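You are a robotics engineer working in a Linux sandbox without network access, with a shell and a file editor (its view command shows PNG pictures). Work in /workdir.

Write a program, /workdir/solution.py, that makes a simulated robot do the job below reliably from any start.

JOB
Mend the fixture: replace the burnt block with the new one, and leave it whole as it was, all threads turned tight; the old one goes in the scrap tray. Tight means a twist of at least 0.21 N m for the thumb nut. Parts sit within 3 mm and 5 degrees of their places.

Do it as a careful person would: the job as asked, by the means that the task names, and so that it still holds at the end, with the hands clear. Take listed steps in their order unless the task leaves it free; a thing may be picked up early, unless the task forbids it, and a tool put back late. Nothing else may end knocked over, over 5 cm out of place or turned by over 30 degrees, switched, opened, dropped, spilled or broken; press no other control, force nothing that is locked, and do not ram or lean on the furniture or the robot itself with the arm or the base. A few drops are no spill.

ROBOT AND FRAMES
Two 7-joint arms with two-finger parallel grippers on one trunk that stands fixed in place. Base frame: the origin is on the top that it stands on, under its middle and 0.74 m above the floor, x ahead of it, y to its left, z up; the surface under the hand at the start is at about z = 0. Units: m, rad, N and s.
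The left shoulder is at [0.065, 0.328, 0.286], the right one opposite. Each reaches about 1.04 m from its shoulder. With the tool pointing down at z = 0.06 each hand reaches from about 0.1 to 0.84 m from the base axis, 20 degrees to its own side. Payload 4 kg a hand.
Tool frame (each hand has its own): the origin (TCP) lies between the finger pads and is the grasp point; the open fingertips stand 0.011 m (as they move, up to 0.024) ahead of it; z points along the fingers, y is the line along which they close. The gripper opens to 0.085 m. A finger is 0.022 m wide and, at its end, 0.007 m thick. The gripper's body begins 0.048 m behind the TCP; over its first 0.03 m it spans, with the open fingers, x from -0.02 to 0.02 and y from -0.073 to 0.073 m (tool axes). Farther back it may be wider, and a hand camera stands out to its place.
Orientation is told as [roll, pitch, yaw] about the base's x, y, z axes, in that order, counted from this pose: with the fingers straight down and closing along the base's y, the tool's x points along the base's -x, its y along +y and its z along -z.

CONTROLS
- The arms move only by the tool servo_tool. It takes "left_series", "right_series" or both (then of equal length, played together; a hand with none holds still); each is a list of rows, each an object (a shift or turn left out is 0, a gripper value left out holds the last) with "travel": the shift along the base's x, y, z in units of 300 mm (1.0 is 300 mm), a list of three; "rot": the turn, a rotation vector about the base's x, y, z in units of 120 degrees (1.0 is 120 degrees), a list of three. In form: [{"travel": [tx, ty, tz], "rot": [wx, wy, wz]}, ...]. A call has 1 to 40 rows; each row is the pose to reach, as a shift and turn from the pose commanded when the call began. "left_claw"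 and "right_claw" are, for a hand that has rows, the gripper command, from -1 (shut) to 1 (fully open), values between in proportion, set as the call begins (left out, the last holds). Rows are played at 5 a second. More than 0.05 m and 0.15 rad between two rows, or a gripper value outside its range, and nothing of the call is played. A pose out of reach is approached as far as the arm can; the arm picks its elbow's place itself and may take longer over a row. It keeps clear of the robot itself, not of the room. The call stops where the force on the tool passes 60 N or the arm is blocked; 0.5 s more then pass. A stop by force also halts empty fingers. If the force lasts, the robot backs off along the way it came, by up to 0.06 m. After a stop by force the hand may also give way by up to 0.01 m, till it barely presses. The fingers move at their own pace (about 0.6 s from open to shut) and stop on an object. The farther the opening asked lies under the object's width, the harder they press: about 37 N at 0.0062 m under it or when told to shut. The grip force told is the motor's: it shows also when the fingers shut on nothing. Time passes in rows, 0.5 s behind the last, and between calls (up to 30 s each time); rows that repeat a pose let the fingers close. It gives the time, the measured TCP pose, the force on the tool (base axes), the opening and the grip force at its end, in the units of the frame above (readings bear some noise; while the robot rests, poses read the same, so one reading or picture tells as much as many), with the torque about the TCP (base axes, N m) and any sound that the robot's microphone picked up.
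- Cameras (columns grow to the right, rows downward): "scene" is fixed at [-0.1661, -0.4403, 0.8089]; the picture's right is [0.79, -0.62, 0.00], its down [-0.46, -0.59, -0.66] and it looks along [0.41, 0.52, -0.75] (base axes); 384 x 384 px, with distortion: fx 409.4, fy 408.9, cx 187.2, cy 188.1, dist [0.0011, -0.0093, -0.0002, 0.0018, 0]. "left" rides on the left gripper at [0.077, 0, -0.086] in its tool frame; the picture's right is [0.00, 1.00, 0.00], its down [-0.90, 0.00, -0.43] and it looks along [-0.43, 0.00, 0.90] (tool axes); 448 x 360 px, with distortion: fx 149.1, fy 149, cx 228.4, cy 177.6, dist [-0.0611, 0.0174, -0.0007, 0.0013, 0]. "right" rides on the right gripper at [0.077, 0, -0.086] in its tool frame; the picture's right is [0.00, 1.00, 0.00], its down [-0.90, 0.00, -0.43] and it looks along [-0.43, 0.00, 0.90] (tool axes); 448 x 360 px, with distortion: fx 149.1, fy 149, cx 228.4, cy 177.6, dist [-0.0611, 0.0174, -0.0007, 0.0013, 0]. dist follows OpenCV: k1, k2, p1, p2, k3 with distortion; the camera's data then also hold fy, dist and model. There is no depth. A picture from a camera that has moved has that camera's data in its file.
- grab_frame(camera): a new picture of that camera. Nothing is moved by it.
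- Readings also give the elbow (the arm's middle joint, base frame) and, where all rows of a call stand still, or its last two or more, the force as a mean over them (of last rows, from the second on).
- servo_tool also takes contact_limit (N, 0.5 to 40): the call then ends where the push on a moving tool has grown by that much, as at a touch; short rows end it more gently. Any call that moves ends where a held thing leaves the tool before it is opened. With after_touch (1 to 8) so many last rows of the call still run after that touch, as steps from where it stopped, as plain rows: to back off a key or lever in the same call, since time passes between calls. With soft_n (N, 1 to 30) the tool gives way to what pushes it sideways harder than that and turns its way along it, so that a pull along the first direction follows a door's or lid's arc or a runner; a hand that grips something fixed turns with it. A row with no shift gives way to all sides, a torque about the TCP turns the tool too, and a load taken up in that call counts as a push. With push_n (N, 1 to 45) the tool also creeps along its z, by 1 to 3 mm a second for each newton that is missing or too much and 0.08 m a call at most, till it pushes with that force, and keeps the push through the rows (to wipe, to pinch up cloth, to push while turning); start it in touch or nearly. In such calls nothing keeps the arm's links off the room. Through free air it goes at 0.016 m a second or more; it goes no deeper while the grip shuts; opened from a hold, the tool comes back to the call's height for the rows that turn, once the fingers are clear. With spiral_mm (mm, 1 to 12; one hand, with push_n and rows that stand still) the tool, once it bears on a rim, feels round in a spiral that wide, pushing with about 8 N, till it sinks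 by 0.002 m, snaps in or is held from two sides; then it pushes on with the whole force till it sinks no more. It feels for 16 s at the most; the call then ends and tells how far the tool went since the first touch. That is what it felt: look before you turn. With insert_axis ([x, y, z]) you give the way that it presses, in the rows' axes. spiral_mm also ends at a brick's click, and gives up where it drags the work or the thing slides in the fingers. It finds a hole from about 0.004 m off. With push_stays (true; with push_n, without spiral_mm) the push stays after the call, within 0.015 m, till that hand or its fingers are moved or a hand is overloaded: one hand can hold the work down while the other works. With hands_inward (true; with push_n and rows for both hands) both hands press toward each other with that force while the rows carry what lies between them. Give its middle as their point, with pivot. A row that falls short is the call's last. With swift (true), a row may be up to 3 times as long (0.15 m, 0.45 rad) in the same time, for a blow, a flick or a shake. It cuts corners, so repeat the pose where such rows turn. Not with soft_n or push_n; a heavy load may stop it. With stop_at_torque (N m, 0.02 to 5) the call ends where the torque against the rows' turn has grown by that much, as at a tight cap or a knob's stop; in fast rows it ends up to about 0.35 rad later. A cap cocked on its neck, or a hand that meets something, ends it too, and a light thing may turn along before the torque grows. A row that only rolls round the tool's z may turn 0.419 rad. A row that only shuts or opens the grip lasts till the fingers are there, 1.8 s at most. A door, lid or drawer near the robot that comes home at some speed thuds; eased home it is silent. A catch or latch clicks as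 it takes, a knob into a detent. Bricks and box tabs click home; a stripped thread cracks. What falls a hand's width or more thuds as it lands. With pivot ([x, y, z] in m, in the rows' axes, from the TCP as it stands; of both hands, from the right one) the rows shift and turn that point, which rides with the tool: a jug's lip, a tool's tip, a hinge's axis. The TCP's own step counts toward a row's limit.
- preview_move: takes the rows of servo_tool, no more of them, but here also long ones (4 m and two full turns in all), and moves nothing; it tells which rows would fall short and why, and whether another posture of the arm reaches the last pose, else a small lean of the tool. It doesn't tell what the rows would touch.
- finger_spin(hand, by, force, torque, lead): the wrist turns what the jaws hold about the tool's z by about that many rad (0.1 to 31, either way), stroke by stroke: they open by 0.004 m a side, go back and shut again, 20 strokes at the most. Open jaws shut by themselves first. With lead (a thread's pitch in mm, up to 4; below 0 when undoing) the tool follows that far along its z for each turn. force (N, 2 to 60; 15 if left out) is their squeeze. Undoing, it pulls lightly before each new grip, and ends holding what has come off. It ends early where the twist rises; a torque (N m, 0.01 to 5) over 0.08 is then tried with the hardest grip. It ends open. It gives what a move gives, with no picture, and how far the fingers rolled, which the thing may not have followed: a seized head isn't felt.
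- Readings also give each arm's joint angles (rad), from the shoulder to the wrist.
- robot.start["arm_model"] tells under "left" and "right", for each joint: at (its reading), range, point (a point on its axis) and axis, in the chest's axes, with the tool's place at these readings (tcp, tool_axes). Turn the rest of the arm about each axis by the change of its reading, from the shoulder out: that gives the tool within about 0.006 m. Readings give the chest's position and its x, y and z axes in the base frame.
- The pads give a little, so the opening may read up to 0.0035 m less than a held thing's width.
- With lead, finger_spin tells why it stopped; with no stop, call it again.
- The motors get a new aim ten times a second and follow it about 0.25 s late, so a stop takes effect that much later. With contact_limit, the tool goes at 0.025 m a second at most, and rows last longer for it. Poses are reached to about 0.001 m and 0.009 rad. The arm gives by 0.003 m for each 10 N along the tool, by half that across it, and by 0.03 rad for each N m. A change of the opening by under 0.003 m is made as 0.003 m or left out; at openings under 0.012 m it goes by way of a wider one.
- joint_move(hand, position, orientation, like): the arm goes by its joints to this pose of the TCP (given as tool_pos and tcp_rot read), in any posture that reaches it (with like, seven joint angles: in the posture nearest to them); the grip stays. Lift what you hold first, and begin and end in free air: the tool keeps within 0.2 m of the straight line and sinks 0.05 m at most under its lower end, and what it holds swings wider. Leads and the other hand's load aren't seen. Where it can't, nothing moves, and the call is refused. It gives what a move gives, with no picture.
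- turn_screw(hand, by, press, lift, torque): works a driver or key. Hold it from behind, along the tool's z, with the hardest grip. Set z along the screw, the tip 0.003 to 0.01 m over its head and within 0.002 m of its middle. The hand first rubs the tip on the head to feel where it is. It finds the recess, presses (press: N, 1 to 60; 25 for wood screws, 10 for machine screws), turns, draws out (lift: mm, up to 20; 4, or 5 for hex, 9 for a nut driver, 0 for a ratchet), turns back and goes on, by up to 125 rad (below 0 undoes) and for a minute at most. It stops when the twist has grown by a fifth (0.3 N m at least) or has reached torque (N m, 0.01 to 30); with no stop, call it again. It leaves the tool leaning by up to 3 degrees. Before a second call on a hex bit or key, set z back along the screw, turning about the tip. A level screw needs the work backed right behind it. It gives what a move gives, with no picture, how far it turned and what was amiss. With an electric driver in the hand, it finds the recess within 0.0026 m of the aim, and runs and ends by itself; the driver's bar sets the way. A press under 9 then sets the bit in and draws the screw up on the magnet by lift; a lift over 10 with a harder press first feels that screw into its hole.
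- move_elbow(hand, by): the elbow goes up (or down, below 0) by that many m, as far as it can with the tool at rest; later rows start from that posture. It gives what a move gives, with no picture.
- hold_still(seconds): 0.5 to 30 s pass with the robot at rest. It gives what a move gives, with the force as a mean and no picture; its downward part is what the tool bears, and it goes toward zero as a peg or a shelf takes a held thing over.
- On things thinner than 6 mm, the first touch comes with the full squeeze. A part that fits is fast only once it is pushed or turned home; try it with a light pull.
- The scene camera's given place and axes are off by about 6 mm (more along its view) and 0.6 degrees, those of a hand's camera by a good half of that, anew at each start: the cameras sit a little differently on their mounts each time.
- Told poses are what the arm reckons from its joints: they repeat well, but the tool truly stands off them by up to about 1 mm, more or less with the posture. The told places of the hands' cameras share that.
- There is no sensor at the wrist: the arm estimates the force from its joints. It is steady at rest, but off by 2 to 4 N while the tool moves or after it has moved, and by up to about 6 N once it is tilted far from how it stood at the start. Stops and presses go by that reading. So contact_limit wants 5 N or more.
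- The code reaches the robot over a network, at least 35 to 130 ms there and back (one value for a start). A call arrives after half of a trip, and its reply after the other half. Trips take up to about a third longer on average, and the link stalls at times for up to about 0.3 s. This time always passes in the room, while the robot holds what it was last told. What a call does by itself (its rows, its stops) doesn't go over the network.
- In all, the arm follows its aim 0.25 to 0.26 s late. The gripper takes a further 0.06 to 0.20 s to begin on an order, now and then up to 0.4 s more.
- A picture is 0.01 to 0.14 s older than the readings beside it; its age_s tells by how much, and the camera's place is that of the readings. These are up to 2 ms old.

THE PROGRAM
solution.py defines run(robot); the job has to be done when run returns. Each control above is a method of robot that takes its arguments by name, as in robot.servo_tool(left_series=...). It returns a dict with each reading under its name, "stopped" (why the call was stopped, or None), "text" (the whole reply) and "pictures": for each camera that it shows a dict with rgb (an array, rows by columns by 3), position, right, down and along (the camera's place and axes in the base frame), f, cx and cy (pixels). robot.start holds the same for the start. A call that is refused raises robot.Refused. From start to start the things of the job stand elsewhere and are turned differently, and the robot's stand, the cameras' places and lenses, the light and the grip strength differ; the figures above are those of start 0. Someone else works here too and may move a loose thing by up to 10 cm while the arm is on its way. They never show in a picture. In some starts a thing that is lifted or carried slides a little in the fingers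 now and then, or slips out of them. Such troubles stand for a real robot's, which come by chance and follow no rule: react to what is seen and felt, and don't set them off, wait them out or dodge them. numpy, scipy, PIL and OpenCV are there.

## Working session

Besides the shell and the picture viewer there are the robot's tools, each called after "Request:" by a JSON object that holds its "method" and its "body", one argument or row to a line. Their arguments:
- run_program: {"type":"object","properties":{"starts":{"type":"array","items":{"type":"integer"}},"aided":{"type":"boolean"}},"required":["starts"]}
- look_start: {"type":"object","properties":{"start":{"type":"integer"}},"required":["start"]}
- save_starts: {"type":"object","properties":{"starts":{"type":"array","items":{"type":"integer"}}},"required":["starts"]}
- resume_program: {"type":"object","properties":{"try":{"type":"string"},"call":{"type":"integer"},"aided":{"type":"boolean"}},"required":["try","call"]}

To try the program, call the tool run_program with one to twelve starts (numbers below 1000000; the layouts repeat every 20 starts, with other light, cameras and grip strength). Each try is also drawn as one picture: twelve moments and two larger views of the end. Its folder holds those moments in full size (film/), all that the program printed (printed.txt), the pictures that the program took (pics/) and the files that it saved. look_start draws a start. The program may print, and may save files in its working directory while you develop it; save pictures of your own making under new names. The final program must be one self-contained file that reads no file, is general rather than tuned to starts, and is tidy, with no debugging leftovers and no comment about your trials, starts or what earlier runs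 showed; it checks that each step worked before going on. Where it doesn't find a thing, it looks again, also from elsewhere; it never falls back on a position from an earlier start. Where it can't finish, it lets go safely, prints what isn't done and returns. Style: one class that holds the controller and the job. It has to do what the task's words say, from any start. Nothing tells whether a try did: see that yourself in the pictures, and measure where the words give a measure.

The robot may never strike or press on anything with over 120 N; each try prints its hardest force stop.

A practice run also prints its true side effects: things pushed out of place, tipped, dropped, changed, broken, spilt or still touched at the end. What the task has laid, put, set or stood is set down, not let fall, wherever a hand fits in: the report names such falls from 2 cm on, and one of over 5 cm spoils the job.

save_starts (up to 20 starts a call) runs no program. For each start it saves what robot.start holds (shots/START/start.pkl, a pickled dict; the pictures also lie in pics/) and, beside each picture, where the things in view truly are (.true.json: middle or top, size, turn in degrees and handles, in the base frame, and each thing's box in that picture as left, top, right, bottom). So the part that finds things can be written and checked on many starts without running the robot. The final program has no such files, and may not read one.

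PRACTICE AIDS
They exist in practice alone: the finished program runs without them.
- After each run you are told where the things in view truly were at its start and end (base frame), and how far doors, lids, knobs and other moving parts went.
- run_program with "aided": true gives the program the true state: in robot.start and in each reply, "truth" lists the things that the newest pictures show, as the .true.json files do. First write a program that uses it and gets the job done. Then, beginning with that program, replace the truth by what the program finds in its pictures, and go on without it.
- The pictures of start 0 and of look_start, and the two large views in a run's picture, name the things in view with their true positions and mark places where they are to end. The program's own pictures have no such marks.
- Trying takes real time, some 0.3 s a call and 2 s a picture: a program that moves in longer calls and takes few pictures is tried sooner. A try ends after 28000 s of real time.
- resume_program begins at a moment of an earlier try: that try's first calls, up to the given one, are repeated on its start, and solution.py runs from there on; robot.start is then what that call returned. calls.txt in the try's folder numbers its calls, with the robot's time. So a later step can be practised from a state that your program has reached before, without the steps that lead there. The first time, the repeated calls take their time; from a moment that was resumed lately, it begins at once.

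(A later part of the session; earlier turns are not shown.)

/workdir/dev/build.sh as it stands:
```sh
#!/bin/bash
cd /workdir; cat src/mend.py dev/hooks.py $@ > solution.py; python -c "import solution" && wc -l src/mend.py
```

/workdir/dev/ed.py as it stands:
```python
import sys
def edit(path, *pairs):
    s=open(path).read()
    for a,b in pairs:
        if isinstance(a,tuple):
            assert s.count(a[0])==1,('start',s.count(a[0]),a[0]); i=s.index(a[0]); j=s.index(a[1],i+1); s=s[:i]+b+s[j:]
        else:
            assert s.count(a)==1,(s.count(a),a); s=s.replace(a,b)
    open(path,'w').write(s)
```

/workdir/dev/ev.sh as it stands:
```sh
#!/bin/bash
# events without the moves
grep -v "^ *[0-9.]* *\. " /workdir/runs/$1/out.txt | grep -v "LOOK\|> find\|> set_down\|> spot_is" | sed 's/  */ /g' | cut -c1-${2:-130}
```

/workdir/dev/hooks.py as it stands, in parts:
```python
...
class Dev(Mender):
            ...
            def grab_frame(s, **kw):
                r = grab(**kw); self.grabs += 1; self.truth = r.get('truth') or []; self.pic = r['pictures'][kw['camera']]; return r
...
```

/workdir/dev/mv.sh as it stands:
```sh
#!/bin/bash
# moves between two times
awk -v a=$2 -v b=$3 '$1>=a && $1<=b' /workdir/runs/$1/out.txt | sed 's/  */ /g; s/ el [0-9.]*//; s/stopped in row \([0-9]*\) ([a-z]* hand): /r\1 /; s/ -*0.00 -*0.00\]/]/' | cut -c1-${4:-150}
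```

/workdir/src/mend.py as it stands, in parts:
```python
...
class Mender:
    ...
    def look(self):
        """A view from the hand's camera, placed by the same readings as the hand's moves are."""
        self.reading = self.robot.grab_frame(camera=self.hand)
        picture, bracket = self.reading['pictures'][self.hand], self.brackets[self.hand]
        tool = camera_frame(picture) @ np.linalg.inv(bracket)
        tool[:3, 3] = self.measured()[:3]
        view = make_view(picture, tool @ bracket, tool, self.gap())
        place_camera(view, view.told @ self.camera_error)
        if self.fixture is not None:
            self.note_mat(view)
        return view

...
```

Request:
{"method": "run_program", "body": {
  "starts": [0,3,12,13,17,19],
  "aided": true
}}

```text
start 0: the program crashed; ended at 8 s after 4 calls; force stops 0; side effects: none; picture: runs/020_start0/film.png
truly, at the start (base frame, m): new block middle [0.192, -0.017, 0.013], turned 38.0 degrees; nest plate middle [0.205, 0.13, 0.033], turned -90.0 degrees; bridge bar middle [0.205, 0.13, 0.065], turned -90.0 degrees; white sleeve middle [0.205, 0.19, 0.051], turned -90.0 degrees; white sleeve middle [0.205, 0.07, 0.051], turned -90.0 degrees; thumb nut middle [0.205, 0.19, 0.083], turned -90.0 degrees; thumb nut middle [0.205, 0.07, 0.083], turned -90.0 degrees; burnt block middle [0.205, 0.13, 0.025], turned -90.0 degrees; scrap tray top [0.145, -0.2, 0.004], turned -93.0 degrees; fixture leaflet middle [0.5, 0.174, 0.133], turned -84.0 degrees; scrap tray middle [0.145, -0.2, 0.014], turned -93.0 degrees
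truly, at the end (base frame, m): new block middle [0.192, -0.017, 0.013], turned 38.0 degrees; nest plate middle [0.205, 0.13, 0.033], turned -90.0 degrees; bridge bar middle [0.205, 0.13, 0.065], turned -90.0 degrees; white sleeve middle [0.205, 0.07, 0.051], turned -90.0 degrees; thumb nut middle [0.205, 0.19, 0.083], turned -90.0 degrees; thumb nut middle [0.205, 0.07, 0.083], turned -90.0 degrees; scrap tray top [0.145, -0.2, 0.004], turned -93.0 degrees; fixture leaflet middle [0.5, 0.174, 0.133], turned -84.0 degrees; scrap tray middle [0.145, -0.2, 0.014], turned -93.0 degrees
Traceback (most recent call last):
  File "solution.py", line 1283, in run
    try: d.run()
         ~~~~~^^
  File "solution.py", line 426, in run
    action(*parts)
    ~~~~~~^^^^^^^^
  File "solution.py", line 804, in find_fixture
    views.append(self.look())
                 ~~~~~~~~~^^
  File "solution.py", line 1239, in look
    v = super().look()
  File "solution.py", line 783, in look
    tool[:3, 3] = self.measured()[:3]
                  ~~~~~~~~~~~~~^^
  File "solution.py", line 1113, in measured
    place = np.array(self.reading[self.hand + '_tool_pos'])
                     ~~~~~~~~~~~~^^^^^^^^^^^^^^^^^^^^^^^^^
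KeyError: 'right_tool_pos'

During handling of the above exception, another exception occurred:

Traceback (most recent call last):
  File "solution.py", line 1285, in run
    d.say('CRASH', traceback.format_exc()); print(traceback.format_exc()[-600:])
    ~~~~~^^^^^^^^^^^^^^^^^^^^^^^^^^^^^^^^^
  File "solution.py", line 1230, in say
    def say(self, *a): print(f"{self.reading['time']:6.1f}", ' ' * self.depth, *a, file=self.out, flush=True)
                                ~~~~~~~~~~~~^^^^^^^^
KeyError: 'time'

start 3: the program crashed; ended at 8 s after 4 calls; force stops 0; side effects: none; picture: runs/020_start3/film.png
truly, at the start (base frame, m): new block middle [0.056, 0.165, 0.013], turned 140.0 degrees; nest plate middle [0.205, 0.13, 0.033], turned -90.0 degrees; bridge bar middle [0.205, 0.13, 0.065], turned -90.0 degrees; white sleeve middle [0.205, 0.19, 0.051], turned -90.0 degrees; white sleeve middle [0.205, 0.07, 0.051], turned -90.0 degrees; thumb nut middle [0.205, 0.19, 0.083], turned -90.0 degrees; thumb nut middle [0.205, 0.07, 0.083], turned -90.0 degrees; scrap tray top [0.154, -0.057, 0.004], turned -25.0 degrees; fixture leaflet middle [0.473, 0.202, 0.133], turned -75.0 degrees; scrap tray middle [0.154, -0.057, 0.014], turned -25.0 degrees
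truly, at the end (base frame, m): new block middle [0.056, 0.165, 0.013], turned 140.0 degrees; nest plate middle [0.205, 0.13, 0.033], turned -90.0 degrees; bridge bar middle [0.205, 0.13, 0.065], turned -90.0 degrees; white sleeve middle [0.205, 0.19, 0.051], turned -90.0 degrees; white sleeve middle [0.205, 0.07, 0.051], turned -90.0 degrees; thumb nut middle [0.205, 0.19, 0.083], turned -90.0 degrees; thumb nut middle [0.205, 0.07, 0.083], turned -90.0 degrees; scrap tray top [0.154, -0.057, 0.004], turned -25.0 degrees; scrap tray middle [0.154, -0.057, 0.014], turned -25.0 degrees
Traceback (most recent call last):
  File "solution.py", line 1283, in run
    try: d.run()
         ~~~~~^^
  File "solution.py", line 426, in run
    action(*parts)
    ~~~~~~^^^^^^^^
  File "solution.py", line 804, in find_fixture
    views.append(self.look())
                 ~~~~~~~~~^^
  File "solution.py", line 1239, in look
    v = super().look()
  File "solution.py", line 783, in look
    tool[:3, 3] = self.measured()[:3]
                  ~~~~~~~~~~~~~^^
  File "solution.py", line 1113, in measured
    place = np.array(self.reading[self.hand + '_tool_pos'])
                     ~~~~~~~~~~~~^^^^^^^^^^^^^^^^^^^^^^^^^
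KeyError: 'right_tool_pos'

During handling of the above exception, another exception occurred:

Traceback (most recent call last):
  File "solution.py", line 1285, in run
    d.say('CRASH', traceback.format_exc()); print(traceback.format_exc()[-600:])
    ~~~~~^^^^^^^^^^^^^^^^^^^^^^^^^^^^^^^^^
  File "solution.py", line 1230, in say
    def say(self, *a): print(f"{self.reading['time']:6.1f}", ' ' * self.depth, *a, file=self.out, flush=True)
                                ~~~~~~~~~~~~^^^^^^^^
KeyError: 'time'

start 12: the program crashed; ended at 8 s after 4 calls; force stops 0; side effects: none; picture: runs/020_start12/film.png
truly, at the start (base frame, m): new block middle [0.141, -0.022, 0.013], turned -131.0 degrees; nest plate middle [0.105, 0.13, 0.033], turned -90.0 degrees; bridge bar middle [0.105, 0.13, 0.065], turned -90.0 degrees; white sleeve middle [0.105, 0.19, 0.051], turned -90.0 degrees; white sleeve middle [0.105, 0.07, 0.051], turned -90.0 degrees; thumb nut middle [0.105, 0.19, 0.083], turned -90.0 degrees; thumb nut middle [0.105, 0.07, 0.083], turned -90.0 degrees; burnt block middle [0.105, 0.13, 0.025], turned -90.0 degrees; scrap tray top [0.045, -0.2, 0.004], turned -93.0 degrees; fixture leaflet middle [0.338, 0.143, 0.133], turned -86.0 degrees
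truly, at the end (base frame, m): new block middle [0.141, -0.022, 0.013], turned -131.0 degrees; nest plate middle [0.105, 0.13, 0.033], turned -90.0 degrees; bridge bar middle [0.105, 0.13, 0.065], turned -90.0 degrees; white sleeve middle [0.105, 0.19, 0.051], turned -90.0 degrees; white sleeve middle [0.105, 0.07, 0.051], turned -90.0 degrees; thumb nut middle [0.105, 0.19, 0.083], turned -90.0 degrees; thumb nut middle [0.105, 0.07, 0.083], turned -90.0 degrees; scrap tray top [0.045, -0.2, 0.004], turned -93.0 degrees; scrap tray middle [0.045, -0.2, 0.014], turned -93.0 degrees
Traceback (most recent call last):
  File "solution.py", line 1283, in run
    try: d.run()
         ~~~~~^^
  File "solution.py", line 426, in run
    action(*parts)
    ~~~~~~^^^^^^^^
  File "solution.py", line 804, in find_fixture
    views.append(self.look())
                 ~~~~~~~~~^^
  File "solution.py", line 1239, in look
    v = super().look()
  File "solution.py", line 783, in look
    tool[:3, 3] = self.measured()[:3]
                  ~~~~~~~~~~~~~^^
  File "solution.py", line 1113, in measured
    place = np.array(self.reading[self.hand + '_tool_pos'])
                     ~~~~~~~~~~~~^^^^^^^^^^^^^^^^^^^^^^^^^
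KeyError: 'right_tool_pos'

During handling of the above exception, another exception occurred:

Traceback (most recent call last):
  File "solution.py", line 1285, in run
    d.say('CRASH', traceback.format_exc()); print(traceback.format_exc()[-600:])
    ~~~~~^^^^^^^^^^^^^^^^^^^^^^^^^^^^^^^^^
  File "solution.py", line 1230, in say
    def say(self, *a): print(f"{self.reading['time']:6.1f}", ' ' * self.depth, *a, file=self.out, flush=True)
                                ~~~~~~~~~~~~^^^^^^^^
KeyError: 'time'

start 13: the program crashed; ended at 8 s after 4 calls; force stops 0; side effects: none; picture: runs/020_start13/film.png
truly, at the start (base frame, m): new block middle [0.201, 0.025, 0.013], turned 158.0 degrees; nest plate middle [0.155, 0.18, 0.033], turned -90.0 degrees; bridge bar middle [0.155, 0.18, 0.065], turned -90.0 degrees; white sleeve middle [0.155, 0.24, 0.051], turned -90.0 degrees; white sleeve middle [0.155, 0.12, 0.051], turned -90.0 degrees; thumb nut middle [0.155, 0.24, 0.083], turned -90.0 degrees; thumb nut middle [0.155, 0.12, 0.083], turned -90.0 degrees; scrap tray top [0.095, -0.15, 0.004], turned -93.0 degrees; fixture leaflet middle [0.438, 0.185, 0.133], turned -86.0 degrees
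truly, at the end (base frame, m): new block middle [0.201, 0.025, 0.013], turned 158.0 degrees; nest plate middle [0.155, 0.18, 0.033], turned -90.0 degrees; bridge bar middle [0.155, 0.18, 0.065], turned -90.0 degrees; white sleeve middle [0.155, 0.12, 0.051], turned -90.0 degrees; thumb nut middle [0.155, 0.24, 0.083], turned -90.0 degrees; thumb nut middle [0.155, 0.12, 0.083], turned -90.0 degrees; scrap tray top [0.095, -0.15, 0.004], turned -93.0 degrees; scrap tray middle [0.095, -0.15, 0.014], turned -93.0 degrees
Traceback (most recent call last):
  File "solution.py", line 1283, in run
    try: d.run()
         ~~~~~^^
  File "solution.py", line 426, in run
    action(*parts)
    ~~~~~~^^^^^^^^
  File "solution.py", line 804, in find_fixture
    views.append(self.look())
                 ~~~~~~~~~^^
  File "solution.py", line 1239, in look
    v = super().look()
  File "solution.py", line 783, in look
    tool[:3, 3] = self.measured()[:3]
                  ~~~~~~~~~~~~~^^
  File "solution.py", line 1113, in measured
    place = np.array(self.reading[self.hand + '_tool_pos'])
                     ~~~~~~~~~~~~^^^^^^^^^^^^^^^^^^^^^^^^^
KeyError: 'right_tool_pos'

During handling of the above exception, another exception occurred:

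Traceback (most recent call last):
  File "solution.py", line 1285, in run
    d.say('CRASH', traceback.format_exc()); print(traceback.format_exc()[-600:])
    ~~~~~^^^^^^^^^^^^^^^^^^^^^^^^^^^^^^^^^
  File "solution.py", line 1230, in say
    def say(self, *a): print(f"{self.reading['time']:6.1f}", ' ' * self.depth, *a, file=self.out, flush=True)
                                ~~~~~~~~~~~~^^^^^^^^
KeyError: 'time'

start 17: the program crashed; ended at 8 s after 4 calls; force stops 0; side effects: none; picture: runs/020_start17/film.png
truly, at the start (base frame, m): new block middle [0.282, -0.093, 0.013], turned 81.0 degrees; nest plate middle [0.195, -0.23, 0.033], turned 90.0 degrees; bridge bar middle [0.195, -0.23, 0.065], turned 90.0 degrees; white sleeve middle [0.195, -0.29, 0.051], turned 90.0 degrees; white sleeve middle [0.195, -0.17, 0.051], turned 90.0 degrees; thumb nut middle [0.195, -0.29, 0.083], turned 90.0 degrees; thumb nut middle [0.195, -0.17, 0.083], turned 90.0 degrees; scrap tray top [0.255, 0.1, 0.004], turned 87.0 degrees; scrap tray middle [0.255, 0.1, 0.014], turned 87.0 degrees
truly, at the end (base frame, m): new block middle [0.282, -0.093, 0.013], turned 81.0 degrees; nest plate middle [0.195, -0.23, 0.033], turned 90.0 degrees; bridge bar middle [0.195, -0.23, 0.065], turned 90.0 degrees; white sleeve middle [0.195, -0.29, 0.051], turned 90.0 degrees; white sleeve middle [0.195, -0.17, 0.051], turned 90.0 degrees; thumb nut middle [0.195, -0.29, 0.083], turned 90.0 degrees; thumb nut middle [0.195, -0.17, 0.083], turned 90.0 degrees; scrap tray top [0.255, 0.1, 0.004], turned 87.0 degrees; scrap tray middle [0.255, 0.1, 0.014], turned 87.0 degrees; long divider middle [0.262, 0.5, 0.032], turned 90.0 degrees; long divider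 middle [0.226, 0.5, 0.032], turned 90.0 degrees; short divider middle [0.301, 0.5, 0.032], turned 90.0 degrees; long divider middle [0.19, 0.5, 0.032], turned 90.0 degrees
Traceback (most recent call last):
  File "solution.py", line 1283, in run
    try: d.run()
         ~~~~~^^
  File "solution.py", line 426, in run
    action(*parts)
    ~~~~~~^^^^^^^^
  File "solution.py", line 804, in find_fixture
    views.append(self.look())
                 ~~~~~~~~~^^
  File "solution.py", line 1239, in look
    v = super().look()
  File "solution.py", line 783, in look
    tool[:3, 3] = self.measured()[:3]
                  ~~~~~~~~~~~~~^^
  File "solution.py", line 1113, in measured
    place = np.array(self.reading[self.hand + '_tool_pos'])
                     ~~~~~~~~~~~~^^^^^^^^^^^^^^^^^^^^^^^^^
KeyError: 'left_tool_pos'

During handling of the above exception, another exception occurred:

Traceback (most recent call last):
  File "solution.py", line 1285, in run
    d.say('CRASH', traceback.format_exc()); print(traceback.format_exc()[-600:])
    ~~~~~^^^^^^^^^^^^^^^^^^^^^^^^^^^^^^^^^
  File "solution.py", line 1230, in say
    def say(self, *a): print(f"{self.reading['time']:6.1f}", ' ' * self.depth, *a, file=self.out, flush=True)
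                                ~~~~~~~~~~~~^^^^^^^^
KeyError: 'time'

start 19: the program crashed; ended at 8 s after 4 calls; force stops 0; side effects: none; picture: runs/020_start19/film.png
truly, at the start (base frame, m): new block middle [0.125, 0.227, 0.013], turned -84.0 degrees; nest plate middle [0.205, 0.13, 0.033], turned -90.0 degrees; bridge bar middle [0.205, 0.13, 0.065], turned -90.0 degrees; white sleeve middle [0.205, 0.19, 0.051], turned -90.0 degrees; white sleeve middle [0.205, 0.07, 0.051], turned -90.0 degrees; thumb nut middle [0.205, 0.19, 0.083], turned -90.0 degrees; thumb nut middle [0.205, 0.07, 0.083], turned -90.0 degrees; scrap tray top [0.207, -0.156, 0.004], turned 125.0 degrees; fixture leaflet middle [0.461, 0.255, 0.133], turned -77.0 degrees; scrap tray middle [0.207, -0.156, 0.014], turned 125.0 degrees
truly, at the end (base frame, m): new block middle [0.125, 0.227, 0.013], turned -84.0 degrees; nest plate middle [0.205, 0.13, 0.033], turned -90.0 degrees; bridge bar middle [0.205, 0.13, 0.065], turned -90.0 degrees; white sleeve middle [0.205, 0.19, 0.051], turned -90.0 degrees; white sleeve middle [0.205, 0.07, 0.051], turned -90.0 degrees; thumb nut middle [0.205, 0.19, 0.083], turned -90.0 degrees; thumb nut middle [0.205, 0.07, 0.083], turned -90.0 degrees; scrap tray top [0.207, -0.156, 0.004], turned 125.0 degrees; fixture leaflet middle [0.461, 0.255, 0.133], turned -77.0 degrees; scrap tray middle [0.207, -0.156, 0.014], turned 125.0 degrees
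Traceback (most recent call last):
  File "solution.py", line 1283, in run
    try: d.run()
         ~~~~~^^
  File "solution.py", line 426, in run
    action(*parts)
    ~~~~~~^^^^^^^^
  File "solution.py", line 804, in find_fixture
    views.append(self.look())
                 ~~~~~~~~~^^
  File "solution.py", line 1239, in look
    v = super().look()
  File "solution.py", line 783, in look
    tool[:3, 3] = self.measured()[:3]
                  ~~~~~~~~~~~~~^^
  File "solution.py", line 1113, in measured
    place = np.array(self.reading[self.hand + '_tool_pos'])
                     ~~~~~~~~~~~~^^^^^^^^^^^^^^^^^^^^^^^^^
KeyError: 'right_tool_pos'

During handling of the above exception, another exception occurred:

Traceback (most recent call last):
  File "solution.py", line 1285, in run
    d.say('CRASH', traceback.format_exc()); print(traceback.format_exc()[-600:])
    ~~~~~^^^^^^^^^^^^^^^^^^^^^^^^^^^^^^^^^
  File "solution.py", line 1230, in say
    def say(self, *a): print(f"{self.reading['time']:6.1f}", ' ' * self.depth, *a, file=self.out, flush=True)
                                ~~~~~~~~~~~~^^^^^^^^
KeyError: 'time'
```

```bash
cd /workdir && cat > /tmp/e.py <<'E'
import sys; sys.path.insert(0,'/workdir/dev')
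from ed import edit
edit('/workdir/src/mend.py',
("""        self.reading = self.robot.grab_frame(camera=self.hand)
        picture, bracket = self.reading['pictures'][self.hand], self.brackets[self.hand]
""", """        picture, bracket = self.robot.grab_frame(camera=self.hand)['pictures'][self.hand], self.brackets[self.hand]
"""))
E
python /tmp/e.py && dev/build.sh
```

```text
1206 src/mend.py
```

Request:
{"method": "run_program", "body": {
  "starts": [13,17],
  "aided": true
}}

```text
start 13: the program ran to its end; ended at 1352 s after 645 calls; force stops 0; side effects: none; picture: runs/021_start13/film.png
truly, at the start (base frame, m): new block middle [0.201, 0.025, 0.013], turned 158.0 degrees; nest plate middle [0.155, 0.18, 0.033], turned -90.0 degrees; bridge bar middle [0.155, 0.18, 0.065], turned -90.0 degrees; white sleeve middle [0.155, 0.24, 0.051], turned -90.0 degrees; white sleeve middle [0.155, 0.12, 0.051], turned -90.0 degrees; thumb nut middle [0.155, 0.24, 0.083], turned -90.0 degrees; thumb nut middle [0.155, 0.12, 0.083], turned -90.0 degrees; scrap tray top [0.095, -0.15, 0.004], turned -93.0 degrees; fixture leaflet middle [0.438, 0.185, 0.133], turned -86.0 degrees
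truly, at the end (base frame, m): new block middle [0.155, 0.18, 0.025], turned -90.0 degrees; nest plate middle [0.155, 0.181, 0.033], turned -90.0 degrees; bridge bar middle [0.155, 0.181, 0.065], turned -90.0 degrees; white sleeve middle [0.154, 0.12, 0.051], turned -76.0 degrees; thumb nut middle [0.155, 0.24, 0.083], turned 86.0 degrees; thumb nut middle [0.155, 0.12, 0.083], turned 127.0 degrees; burnt block middle [0.094, -0.147, 0.017], turned -70.0 degrees; scrap tray top [0.095, -0.15, 0.004], turned -93.0 degrees; scrap tray middle [0.095, -0.15, 0.014], turned -93.0 degrees

start 17: the program ran to its end; ended at 1441 s after 649 calls; force stops 0; side effects: none; picture: runs/021_start17/film.png
truly, at the start (base frame, m): new block middle [0.282, -0.093, 0.013], turned 81.0 degrees; nest plate middle [0.195, -0.23, 0.033], turned 90.0 degrees; bridge bar middle [0.195, -0.23, 0.065], turned 90.0 degrees; white sleeve middle [0.195, -0.29, 0.051], turned 90.0 degrees; white sleeve middle [0.195, -0.17, 0.051], turned 90.0 degrees; thumb nut middle [0.195, -0.29, 0.083], turned 90.0 degrees; thumb nut middle [0.195, -0.17, 0.083], turned 90.0 degrees; scrap tray top [0.255, 0.1, 0.004], turned 87.0 degrees; scrap tray middle [0.255, 0.1, 0.014], turned 87.0 degrees
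truly, at the end (base frame, m): nest plate middle [0.195, -0.23, 0.033], turned 90.0 degrees; bridge bar middle [0.195, -0.231, 0.065], turned 90.0 degrees; thumb nut middle [0.195, -0.29, 0.083], turned 165.0 degrees; thumb nut middle [0.195, -0.17, 0.083], turned -29.0 degrees; burnt block middle [0.256, 0.099, 0.017], turned 130.0 degrees; scrap tray top [0.255, 0.1, 0.004], turned 87.0 degrees; scrap tray middle [0.255, 0.1, 0.014], turned 87.0 degrees
```

```bash
cd /workdir; cat > dev/sum.py <<'E'
#!/usr/bin/env python
# one-screen summary of runs: odd events and insertion statistics
import sys,re,glob
for d in sorted(sum([glob.glob(f'/workdir/runs/{a}*') for a in sys.argv[1:]],[])):
    try: L=open(d+'/out.txt').read().split('\n')
    except FileNotFoundError: print(d,'no log'); continue
    print('==',d.split('/')[-1], open(d+'/printed.txt').read().strip()[:110], '|', L[-2].strip())
    ins=[]; cur=None; spins=[]; odd=[]
    for l in L:
        s=' '.join(l.split())
        if 'FIXTURE' in s: print('  ',s[:130])
        if '> mount' in s: cur=[s.split('> mount ')[1].split()[-1],0,'']; ins.append(cur)
        if cur and re.search(r'\. 26 to',s) and 'gap' in s and prev_sink: cur[1]+=1
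        if '>' in s.split()[1:2]: prev_sink='> sink' in s
        if 'SPIN' in s: spins.append(s.split()[2]+('T' if 'torque' in s else '?'))
        if 'FALSE' in s and not any(k in s for k in ('comes_loose','detect')): odd.append(s.replace(' FALSE','').replace('< ',''))
        if 'out of reach' in s: odd.append(s.split()[0]+' REACH')
        if 'leant' in s: odd.append(s.split()[0]+' '+s[s.index('leant')-18:][:60])
        if 'CRASH' in s: odd.append('CRASH')
        m=re.search(r"\[['\"](.*)",s)
        if m and 'out of reach' not in s and 'leant' not in s: odd.append(s.split()[0]+' '+m.group(1)[:70])
    print('   mounts',' '.join(f'{n}:{k}' for n,k,_ in ins),'| spins',' '.join(spins),'| picks',sum('> pick' in l for l in L),'overviews',sum('> overview' in l for l in L))
    if odd: print('   odd:','; '.join(odd)[:900])
E
chmod +x dev/sum.py; dev/sum.py 021; dev/ev.sh 021_start13 | grep -A1 "sits_true\|> bed" | grep fit
```

```text
== 021_start13  | 1351.7  END real 1649
   46.7 FIXTURE [155.4 180.1] 90.02 cam [0.4 2.0 0.3] [0.08 -0.23 -0.21] E [0.4 0.1 0.0] yaw 0.0 tilt 0/0
   mounts block:0 plate:0 sleeve:0 sleeve:1 bar:1 nut:0 nut:0 nut:0 | spins 4.992T 0.384T 0.541T 0.524T 0.541T 4.974T 0.279T 5.812T 0.035T | picks 16 overviews 3
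   odd: 489.8 pick; 875.9 screw_on
== 021_start17  | 1441.4  END real 1786
   45.0 FIXTURE [195.1 -230.0] 90.08 cam [0.8 -1.7 -1.1] [-0.03 -0.00 0.06] E [0.1 0.0 0.0] yaw 0.1 tilt 0/0
   mounts block:0 plate:0 sleeve:2 sleeve:2 bar:0 nut:0 nut:0 nut:0 | spins 5.498T 0.017T 4.992T 0.628T 5.428T 5.411T 5.428T 4.992T 0.297T | picks 16 overviews 3
   odd: 499.0 pick; 1119.2 screw_on
 515.7 fit new block 0.77 at [155.1 180.0 39.1] moved [0.1 -0.1 0.1] E [0.1 -0.0 -0.4] yaw 0.0 tilt 0/0
 523.7 fit new block 0.81 at [155.5 180.6 12.0] moved [0.2 0.6 0.0] E [0.5 0.6 -0.5] yaw 0.5 tilt 0/0
 546.1 fit nest plate 0.71 at [155.7 179.5 109.9] moved [-0.1 -0.3 -0.2] E [0.7 -0.5 -0.2] yaw 0.1 tilt 0/0
 558.5 fit nest plate 0.77 at [155.3 181.1 27.9] moved [-0.1 1.1 -0.1] E [0.3 0.1 -0.1] yaw 0.4 tilt 0/0
 577.3 fit sleeve 0.95 at [155.2 119.8 109.9] moved [-0.1 -0.5 0.1] E [0.2 -0.2 -0.1] yaw -0.0 tilt 0/0
 588.9 fit sleeve 0.94 at [154.7 120.3 36.0] moved [-0.6 0.2 0.0] E [0.7 0.3 0.0] yaw -0.0 tilt 0/0
 608.5 fit sleeve 0.93 at [154.2 240.0 110.9] moved [-0.4 -0.2 0.1] E [0.3 0.0 -0.1] yaw 0.0 tilt 0/0
 628.2 fit sleeve 0.95 at [154.8 240.4 36.0] moved [-0.5 0.3 0.0] E [0.8 0.4 0.0] yaw 0.0 tilt 0/0
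 649.7 fit bridge bar 0.92 at [155.1 179.9 98.2] moved [-0.1 0.2 -0.1] E [0.1 -0.2 0.3] yaw 0.3 tilt 0/0
 669.1 fit bridge bar 0.94 at [155.3 181.0 54.0] moved [-0.0 0.9 0.0] E [0.3 -0.0 0.0] yaw -0.2 tilt 0/0
 688.0 fit thumb nut 0.94 at [155.4 119.6 110.4] moved [-0.0 -0.2 -0.1] E [0.4 -0.5 -0.1] yaw 0.0 tilt 0/0
 696.2 fit thumb nut 0.94 at [155.2 120.1 83.5] moved [-0.2 -0.0 -0.0] E [0.2 0.1 -0.0] yaw 0.0 tilt 0/0
 992.4 fit thumb nut 0.96 at [154.6 119.1 109.7] moved [-0.3 -0.2 -0.1] E [0.6 0.1 0.2] yaw 0.0 tilt 0/0
1000.6 fit thumb nut 0.95 at [155.7 119.8 83.5] moved [0.4 -0.3 -0.0] E [0.7 -0.2 -0.0] yaw 0.0 tilt 0/0
1156.0 fit thumb nut 0.92 at [155.0 240.5 110.1] moved [0.0 0.1 -0.0] E [-0.1 -0.5 -0.4] yaw -0.0 tilt 0/1
1164.1 fit thumb nut 0.85 at [155.5 239.7 83.5] moved [0.1 -0.3 -0.0] E [0.5 -0.3 -0.0] yaw -0.0 tilt 0/0
```

View /workdir/runs/021_start13/film.png

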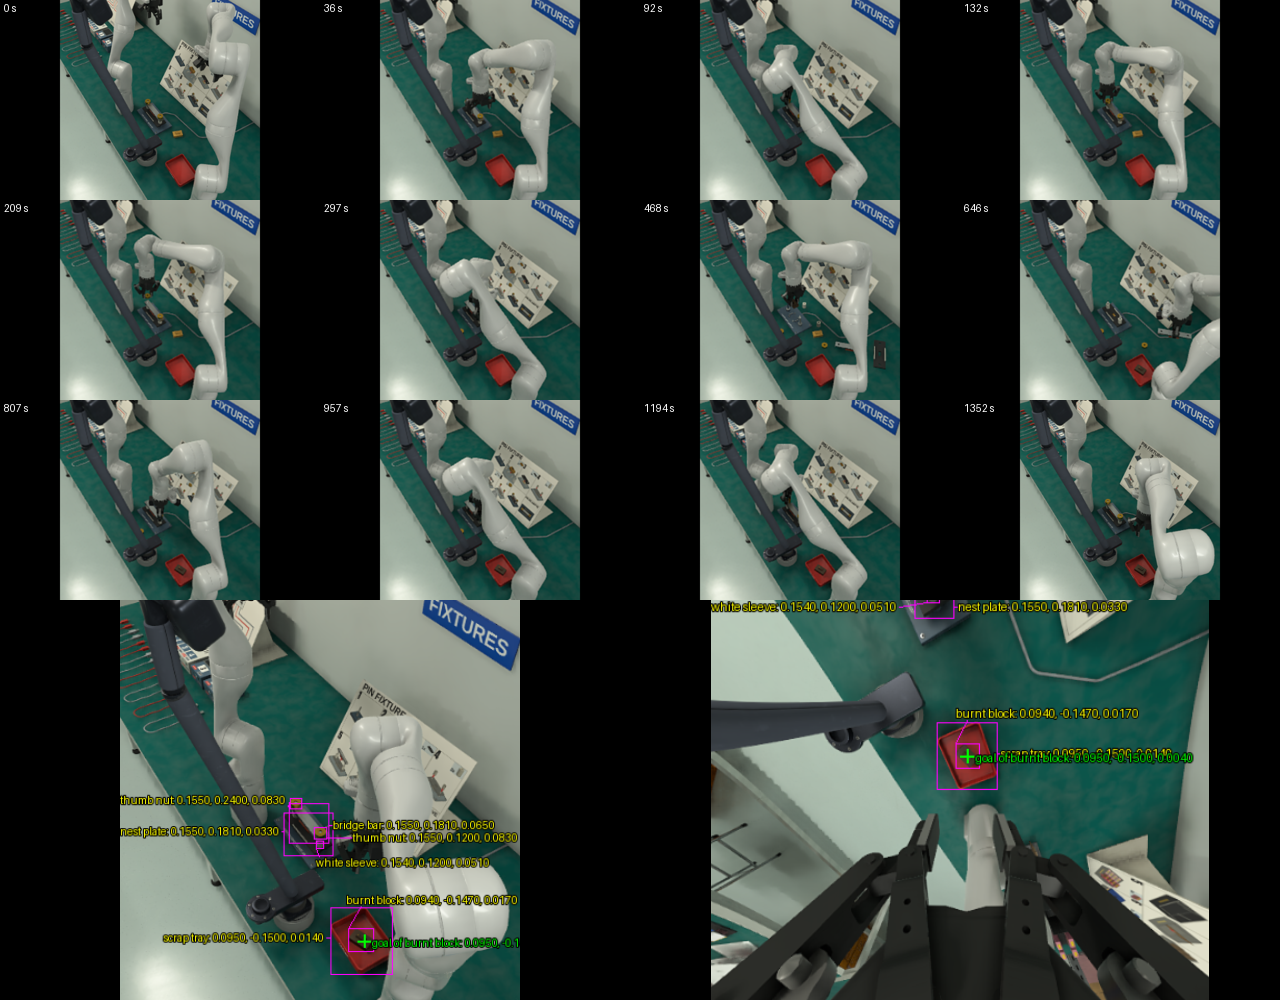

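```bash
cd /workdir && dev/mv.sh 021_start13 760 880 170 | tail -18; echo; dev/mv.sh 021_start17 900 1122 170 | tail -22; echo; dev/mv.sh 021_start13 478 493 170
```

```text
 813.9 SPIN 0.384 the twist at the wrist rose to the torque asked for [0.1551, 0.1199, 0.101] 
 828.5 . 5 to [155.4 120.1 101.5] [0.59] err [-0.2 -0.2 0.1] [-1 1 -4] F [1 -0 1] gap [44.7] q7 1.566 
 828.5 SPIN 0.541 the twist at the wrist rose to the torque asked for [0.1553, 0.1197, 0.1012] 
 843.8 . 3 to [155.4 120.1 101.5] [0.59] err [-0.2 -0.5 -0.1] [-0 1 -4] F [1 -2 0] gap [44.7] q7 1.585 
 843.8 SPIN 0.524 the twist at the wrist rose to the torque asked for [0.1549, 0.1199, 0.1006] 
 859.2 . 6 to [155.4 120.1 101.5] [0.59] err [0.2 0.1 -0.0] [-5 0 0] F [1 -1 -0] gap [43.7] q7 1.597 
 859.2 SPIN 0.541 the twist at the wrist rose to the torque asked for [0.1559, 0.1205, 0.1007] 
 874.6 . 1 to [155.9 120.5 100.7] [0.78] err [0.0 0.0 0.0] [0 0 0] F [1 -0 1] gap [43.7] q7 1.782 
 874.6 > find thumb nut
 875.9 . 3 to [155.9 120.5 145.0] [0.78] err [-0.2 -1.1 -0.2] [-0 1 1] F [0 -1 0] gap [43.7] q7 1.836 
 875.9 LOOK 62
 875.9 fit thumb nut 0.93 at [155.5 119.5 76.0] moved [0.1 -0.6 -0.0] E [0.5 -0.5 0.5] yaw -0.0 tilt 0/0
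 875.9 < screw_on FALSE
 875.9 > find thumb nut
 875.9 LOOK 63
 875.9 fit thumb nut 0.93 at [155.5 119.4 76.0] moved [-0.0 -0.1 -0.0] E [0.5 -0.6 0.5] yaw -0.0 tilt 0/0
 875.9 > pick thumb nut
 875.9 > unscrew thumb nut

 947.0 . 1 to [195.0 -170.0 101.5] [-6.81] err [-0.3 0.5 0.0] [-2 -3 2] F [-0 0 0] gap [42.2] q7 1.606 
 951.5 . 13 to [195.0 -170.0 102.5] [-2.10] err [-0.2 0.4 0.2] [1 3 -2] F [-0 1 -0] gap [42.2] q7 -1.738 
 951.5 SPIN 4.992 the twist at the wrist rose to the torque asked for [0.195, -0.17, 0.1009] 
 985.9 . 34 to [195.0 -170.0 101.5] [-2.10] err [-0.1 0.3 -0.0] [-4 1 -3] F [-0 -0 -1] gap [41.5] q7 -1.977 
 985.9 SPIN 0.628 the twist at the wrist rose to the torque asked for [0.1958, -0.1698, 0.1005] 
1001.7 . 7 to [195.0 -170.0 101.5] [-2.10] err [0.2 0.1 -0.5] [-2 -2 -3] F [0 -0 -0] gap [42.8] q7 -1.988 
1001.7 SPIN 5.428 the twist at the wrist rose to the torque asked for [0.1953, -0.1702, 0.0996] 
1042.9 . 18 to [195.0 -170.0 101.5] [-2.10] err [-0.4 -0.0 -0.5] [7 -1 -2] F [0 -0 -1] gap [42.8] q7 -2.049 
1042.9 SPIN 5.411 the twist at the wrist rose to the torque asked for [0.1948, -0.1692, 0.1006] 
1080.5 . 18 to [195.0 -170.0 101.5] [-2.10] err [0.4 0.1 0.2] [-4 -4 -2] F [-0 -0 -1] gap [41.5] q7 -2.065 
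1080.5 SPIN 5.428 the twist at the wrist rose to the torque asked for [0.1951, -0.1699, 0.1003] 
1118.0 . 1 to [195.1 -169.9 100.3] [-4.49 0.01 0.00] err [0.1 0.0 0.0] [-0 0 0] F [-0 0 -0] gap [44.9] q7 -0.119 
1118.0 > find thumb nut
1119.2 . 3 to [195.1 -169.9 145.0] [-4.49 0.01 0.00] err [-0.1 0.5 0.3] [-0 -2 -0] F [-0 -1 -0] gap [44.9] q7 -0.105 
1119.2 LOOK 67
1119.2 fit thumb nut 0.93 at [195.0 -169.7 76.0] moved [-0.0 0.2 -0.0] E [-0.0 0.3 0.5] yaw 0.0 tilt 0/0
1119.2 < screw_on FALSE
1119.2 > find thumb nut
1119.2 LOOK 68
1119.2 fit thumb nut 0.93 at [195.0 -169.7 76.0] moved [-0.0 0.1 -0.0] E [-0.0 0.3 0.5] yaw 0.0 tilt 0/0
1119.2 > pick thumb nut
1119.2 > unscrew thumb nut

 479.4 . 6 to [95.6 -146.5 34.4] [-1.21 -0.20 0.03] err [0.4 -0.4 2.0] [-1 -2 2] F [1 -2 1] gap [29.9] q7 -0.318 STOP r6 the force on the tool changed by as much as was a
 480.5 . 2 to [96.0 -146.9 34.0] [-1.21 -0.20 0.03] err [0.1 0.1 2.1] [0 3 -1] F [1 -3 7] gap [29.9] q7 -0.323 
 481.9 . 1 to [96.0 -146.9 35.6] [-1.21 -0.20 0.03] err [0.1 0.3 -0.3] [1 -4 4] F [1 -2 -0] gap [43.9] q7 -0.314 
 483.6 . 5 to [96.0 -146.9 145.0] [-1.21 -0.20 0.03] err [-0.9 0.1 -0.2] [1 -3 2] F [0 -0 -0] gap [43.9] q7 0.126 
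 483.6 > find burnt block
 483.6 LOOK 35
 483.6 fit burnt block 0.85 at [91.8 -145.1 9.6] moved [-2.5 5.9 -0.0] E [-1.9 3.4 3.2] yaw 0.2 tilt 11/0
 483.6 > put_on new block
 483.6 > find new block
 486.5 . 9 to [201.0 25.4 145.0] [-1.41] err [0.2 0.4 -0.1] [-1 -6 6] F [3 0 -1] gap [43.9] q7 0.03 
 486.5 LOOK 36
 486.5 fit new block 0.90 at [201.5 25.4 0.0] moved [0.5 -0.1 0.0] E [0.5 0.4 -0.5] yaw 0.5 tilt 0/0
 486.5 > pick new block
 488.5 . 5 to [201.5 25.4 145.0] [-0.38] err [-0.6 0.3 -0.5] [3 0 -5] F [-1 1 0] gap [43.9] q7 0.827 
 489.8 . 3 to [201.5 25.4 63.1] [-0.38] err [-0.2 0.0 -0.2] [0 -2 -7] F [1 -1 -1] gap [43.9] q7 0.663 
 489.8 LOOK 37
 489.8 fit new block 0.00 at [200.5 25.5 0.0] moved [-1.0 0.1 -0.0] E [73.5 -6.5 -0.5] yaw 0.7 tilt 0/0
 489.8 < pick FALSE
 489.8 > find new block
 491.4 . 4 to [201.5 25.4 145.0] [-0.38] err [-0.8 0.2 0.5] [2 -4 -4] F [1 -0 2] gap [43.9] q7 0.829 
 491.4 LOOK 38
 491.4 fit new block 0.00 at [202.0 26.8 0.0] moved [0.5 1.5 -0.0] E [75.0 -5.2 -0.5] yaw -0.4 tilt 0/0
 491.4 > detect new block
 491.4 10 fit new block 0.89 at [127.7 32.4 0.0] moved [-2.9 -0.1 0.0] E [0.7 0.4 -0.5] yaw 0.3 tilt 0/0
 491.4 10 fit new block 0.71 at [138.1 45.2 24.0] moved [4.5 5.3 -0.0] E [8.2 3.5 11.0] yaw 90.0 tilt 90/0
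 491.4 > pick new block
```

```bash
cd /workdir && for r in 007 008 009 010 011 012 013; do for d in runs/${r}_*; do echo "== $d $(wc -l < $d/printed.txt) $(grep -c stop_at_torque $d/solution.py) $(grep -c finger_spin $d/calls.txt)"; done; done; grep -l stop_at_torque runs/*/solution.py | head
```

```text
== runs/007_start0 188 0 6
== runs/008_start0 23 1 6
== runs/009_start0 32 1 6
== runs/010_start0 104 1 6
== runs/011_start0 154 1 7
== runs/012_start0 11 1 6
== runs/013_start0 29 1 0
== runs/013_start20 29 1 0
runs/008_start0/solution.py
runs/009_start0/solution.py
runs/010_start0/solution.py
runs/011_start0/solution.py
runs/012_start0/solution.py
runs/013_start0/solution.py
runs/013_start20/solution.py
runs/014_start0/solution.py
runs/014_start1/solution.py
runs/014_start12/solution.py
```

```bash
cd /workdir && cut -c1-210 runs/012_start0/printed.txt; echo; tail -42 runs/011_start0/printed.txt | cut -c1-190; grep -n "torque" runs/012_start0/solution.py | cut -c1-200
```

```text
       thumb nut [0.19, 0.28, 0.008] -5.0 0
       thumb nut [0.251, 0.28, 0.008] 6.0 0
roll 3.0s          t=641.9 p=[0.295, 0.0096, 0.1345] cmd=[0.205, 0.19, 0.12] r=[0.002, 0.0, 1.576] F=[0.6, -0.5, -0.5] T=[0.26, -0.06, 0.07] gap=0.0221 f=0.1 q=[0.185, 1.112, -1.566, 1.85, 1.126, 1.443, 2.714] 
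       thumb nut [0.19, 0.28, 0.008] -5.0 0
       thumb nut [0.251, 0.28, 0.008] 6.0 0
to 0.8s            t=643.0 p=[0.295, 0.0096, 0.1326] cmd=[0.205, 0.19, 0.118] r=[0.002, 0.0, 1.576] F=[1.3, -1.0, -0.1] T=[0.28, 0.05, -0.03] gap=0.0221 f=0.0 q=[0.187, 1.114, -1.562, 1.852, 1.129, 1.44, 2.712]
trim 2.1s          t=645.5 p=[0.2053, 0.1908, 0.119] cmd=[0.115, 0.3704, 0.1034] r=[0.002, 0.002, 1.576] F=[-0.1, -2.1, -0.6] T=[0.41, -0.09, -0.05] gap=0.0221 f=0.0 q=[0.717, 1.189, -1.41, 1.401, 1.164, 1.487,
trim 0.8s          t=646.5 p=[0.2049, 0.1899, 0.118] cmd=[0.1147, 0.3696, 0.1024] r=[0.002, 0.002, 1.576] F=[0.4, -2.1, 0.3] T=[0.38, 0.04, -0.03] gap=0.0221 f=0.0 q=[0.717, 1.189, -1.41, 1.407, 1.164, 1.485, 2
  ins 1.6s         t=648.6 p=[0.2048, 0.1895, 0.1212] cmd=[0.1147, 0.3696, 0.1075] r=[0.002, 0.002, 1.576] F=[1.2, -2.1, -0.3] T=[0.44, 0.17, -0.02] gap=0.0221 f=0.0 q=[0.717, 1.183, -1.412, 1.405, 1.159, 1.489
       thumb nut [0.19, 0.28, 0.008] -5.0 0
       thumb nut [0.251, 0.28, 0.008] 6.0 0

   SHORT/STOP
  ins 1.1s         t=656.1 p=[0.2048, 0.1912, 0.1083] cmd=[0.2043, 0.1914, 0.108] r=[0.002, 0.007, -1.571] F=[3.1, -0.3, 1.2] T=[0.43, -0.14, 0.03] gap=0.0292 f=33.6 q=[1.648, 0.792, 0.623, 
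       thumb nut [0.205, 0.19, 0.091] -11.0 0
       thumb nut [0.251, 0.28, 0.008] 6.0 0
  out 1.3s         t=657.1 p=[0.2025, 0.1898, 0.1156] cmd=[0.2043, 0.1914, 0.117] r=[-0.003, 0.002, -1.569] F=[-0.9, -2.2, -1.6] T=[0.39, -0.19, 0.01] gap=0.0292 f=33.5 q=[1.649, 0.782, 0.62
move 0.9s          t=658.1 p=[0.2031, 0.189, 0.1168] cmd=[0.205, 0.19, 0.117] r=[-0.003, 0.003, -1.569] F=[-0.5, -1.4, -1.7] T=[0.26, -0.09, 0.08] gap=0.0292 f=32.8 q=[1.649, 0.778, 0.625, 1
roll 3.8s          t=661.0 p=[0.2034, 0.1895, 0.1164] cmd=[0.205, 0.19, 0.117] r=[0.002, -0.01, 1.568] F=[-0.7, -2.4, -2.0] T=[0.46, -0.2, -0.02] gap=0.0292 f=32.6 q=[0.707, 1.29, -1.567, 1.
  ins 3.0s         t=662.7 p=[0.203, 0.1894, 0.1126] cmd=[0.205, 0.19, 0.1085] r=[-0.002, -0.016, 1.571] F=[-2.3, -2.1, 7.3] T=[0.1, -0.35, -0.03] gap=0.0288 f=32.6 q=[0.705, 1.292, -1.559, 
   SHORT/STOP
       thumb nut [0.203, 0.191, 0.095] 166.0 1
       thumb nut [0.251, 0.28, 0.008] 6.0 0
do 2.9s            t=664.6 p=[0.2033, 0.1915, 0.1123] cmd=[0.203, 0.1894, 0.1123] r=[0.026, 0.0, 0.002] F=[-0.7, -1.1, 8.0] T=[0.39, -0.22, -0.06] gap=0.0276 f=29.1 q=[0.99, 0.792, -0.548, 1
       thumb nut [0.204, 0.192, 0.096] 67.0 3
       thumb nut [0.251, 0.28, 0.008] 6.0 0
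pull 1.3s          t=665.7 p=[0.2037, 0.1892, 0.1116] cmd=[0.203, 0.1894, 0.1163] r=[0.019, 0.001, 0.001] F=[0.8, 0.1, 2.0] T=[0.13, -0.17, -0.03] gap=0.0276 f=29.0 q=[0.988, 0.794, -0.548, 
   SHORT/STOP
relax 1.3s         t=666.6 p=[0.2019, 0.1888, 0.1121] cmd=[0.203, 0.1894, 0.1123] r=[0.019, 0.003, 0.001] F=[-0.2, -1.0, -0.9] T=[0.19, -0.08, -0.01] gap=0.0276 f=28.7 q=[0.988, 0.792, -0.55
do 2.6s            t=668.3 p=[0.2023, 0.1891, 0.112] cmd=[0.203, 0.1894, 0.112] r=[-0.003, 0.021, -1.572] F=[-1.4, -2.6, 0.6] T=[0.42, -0.44, 0.0] gap=0.0276 f=28.7 q=[1.655, 0.777, 0.63, 1.
       thumb nut [0.203, 0.189, 0.096] -24.0 4
       thumb nut [0.251, 0.28, 0.008] 6.0 0
pull 1.3s          t=669.3 p=[0.2025, 0.1892, 0.116] cmd=[0.203, 0.1894, 0.116] r=[-0.002, 0.023, -1.569] F=[0.0, -1.9, -0.2] T=[0.42, -0.07, -0.06] gap=0.0276 f=28.4 q=[1.655, 0.77, 0.628, 
relax 1.3s         t=670.3 p=[0.2025, 0.189, 0.1122] cmd=[0.203, 0.1894, 0.112] r=[-0.002, 0.021, -1.569] F=[1.0, -0.8, -0.7] T=[0.24, 0.11, 0.1] gap=0.0276 f=28.6 q=[1.653, 0.775, 0.625, 1.
do 3.2s            t=672.4 p=[0.2025, 0.1891, 0.112] cmd=[0.203, 0.1894, 0.1117] r=[-0.019, -0.002, -3.138] F=[0.1, -2.3, 0.1] T=[0.52, -0.12, -0.06] gap=0.0276 f=29.3 q=[1.824, 0.894, 0.99,
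       thumb nut [0.202, 0.189, 0.095] -113.0 3
       thumb nut [0.251, 0.28, 0.008] 6.0 0
pull 1.2s          t=673.5 p=[0.203, 0.1895, 0.1152] cmd=[0.203, 0.1894, 0.1157] r=[-0.019, -0.002, -3.138] F=[0.7, -2.5, -1.0] T=[0.41, -0.05, 0.07] gap=0.0276 f=28.8 q=[1.824, 0.89, 0.993,
relax 1.3s         t=674.5 p=[0.2026, 0.1893, 0.112] cmd=[0.203, 0.1894, 0.1117] r=[-0.021, 0.0, -3.138] F=[1.5, -1.3, -0.2] T=[0.34, 0.16, -0.08] gap=0.0276 f=29.4 q=[1.824, 0.894, 0.99, 1.
back 4.5s          t=679.3 p=[0.2029, 0.1901, 0.1115] cmd=[0.203, 0.1894, 0.1117] r=[0.0, -0.023, 1.571] F=[0.5, -1.9, 0.2] T=[0.47, 0.06, -0.09] gap=0.0421 f=0.2 q=[0.702, 1.216, -1.445, 1.
grip 0.9s          t=680.3 p=[0.2019, 0.1894, 0.1114] cmd=[0.203, 0.1894, 0.1117] r=[0.0, -0.025, 1.573] F=[-0.5, -2.0, -0.4] T=[0.41, -0.1, -0.08] gap=0.0255 f=0.1 q=[0.7, 1.215, -1.445, 1.
do 4.9s            t=685.9 p=[0.2018, 0.1895, 0.1105] cmd=[0.203, 0.1894, 0.1107] r=[-0.023, 0.002, -3.138] F=[-0.8, -2.4, -0.6] T=[0.42, -0.14, -0.08] gap=0.026 f=0.1 q=[1.766, 0.841, 0.846
       thumb nut [0.157, 0.187, 0.026] -83.0 90
       thumb nut [0.251, 0.28, 0.008] 6.0 0
back 4.2s          t=690.7 p=[0.2033, 0.1894, 0.1105] cmd=[0.203, 0.1894, 0.1107] r=[-0.002, -0.019, 1.571] F=[0.1, -1.0, -0.3] T=[0.21, 0.02, -0.09] gap=0.0416 f=0.0 q=[0.702, 1.243, -1.484
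grip 0.9s          t=691.7 p=[0.2025, 0.1895, 0.1104] cmd=[0.203, 0.1894, 0.1107] r=[0.0, -0.021, 1.572] F=[-0.1, -2.0, -1.9] T=[0.36, 0.06, -0.15] gap=0.0255 f=0.1 q=[0.702, 1.243, -1.482, 
do 5.8s            t=698.6 p=[0.2022, 0.1891, 0.1105] cmd=[0.203, 0.1894, 0.1098] r=[-0.019, 0.003, -2.754] F=[0.4, -0.4, -0.6] T=[0.21, 0.03, -0.15] gap=0.0255 f=0.2 q=[1.648, 0.777, 0.614,
     ['stopped in row 16 (right hand): the torque grew by the amount asked; the commanded pose is now the measured one']
       thumb nut [0.157, 0.187, 0.026] -83.0 90
       thumb nut [0.251, 0.28, 0.008] 6.0 0
spin 1.7s          t=700.3 p=[0.202, 0.1898, 0.1118] cmd=[0.2022, 0.1891, 0.1105] r=[-0.017, 0.005, -2.754] F=[-1.6, -1.3, -0.4] T=[0.17, -0.24, -0.07] gap=0.0 f=29.6 q=[1.648, 0.775, 0.616,
    {'by': 1.5, 'lead': 1.25, 'torque': 0.35} ['fingers rolled: 0.0', 'strokes: 0', 'stopped: the grip shut on nothing'] ['stopped', 'text', 'fingers rolled', 'strokes', 'truth', 'pictures']
       thumb nut [0.157, 0.187, 0.026] -83.0 90
       thumb nut [0.251, 0.28, 0.008] 6.0 0
23:        print(f"{tag:18s} t={r['time']:.1f} p={r[h+'_tool_pos']} cmd={np.round(self.p,4).tolist()} r={r[h+'_tcp_rot']} F={r[h+'_contact_force']} T={r[h+'_ft_torque']} gap={r[h+'_finger_gap']} f={r[
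134:        A.roll(-S, dz=-0.00125 * 0.75, tag='do', stop_at_torque=0.15, rstep=0.3)
137:    A.spin(by=1.5, lead=1.25, torque=0.35)
```

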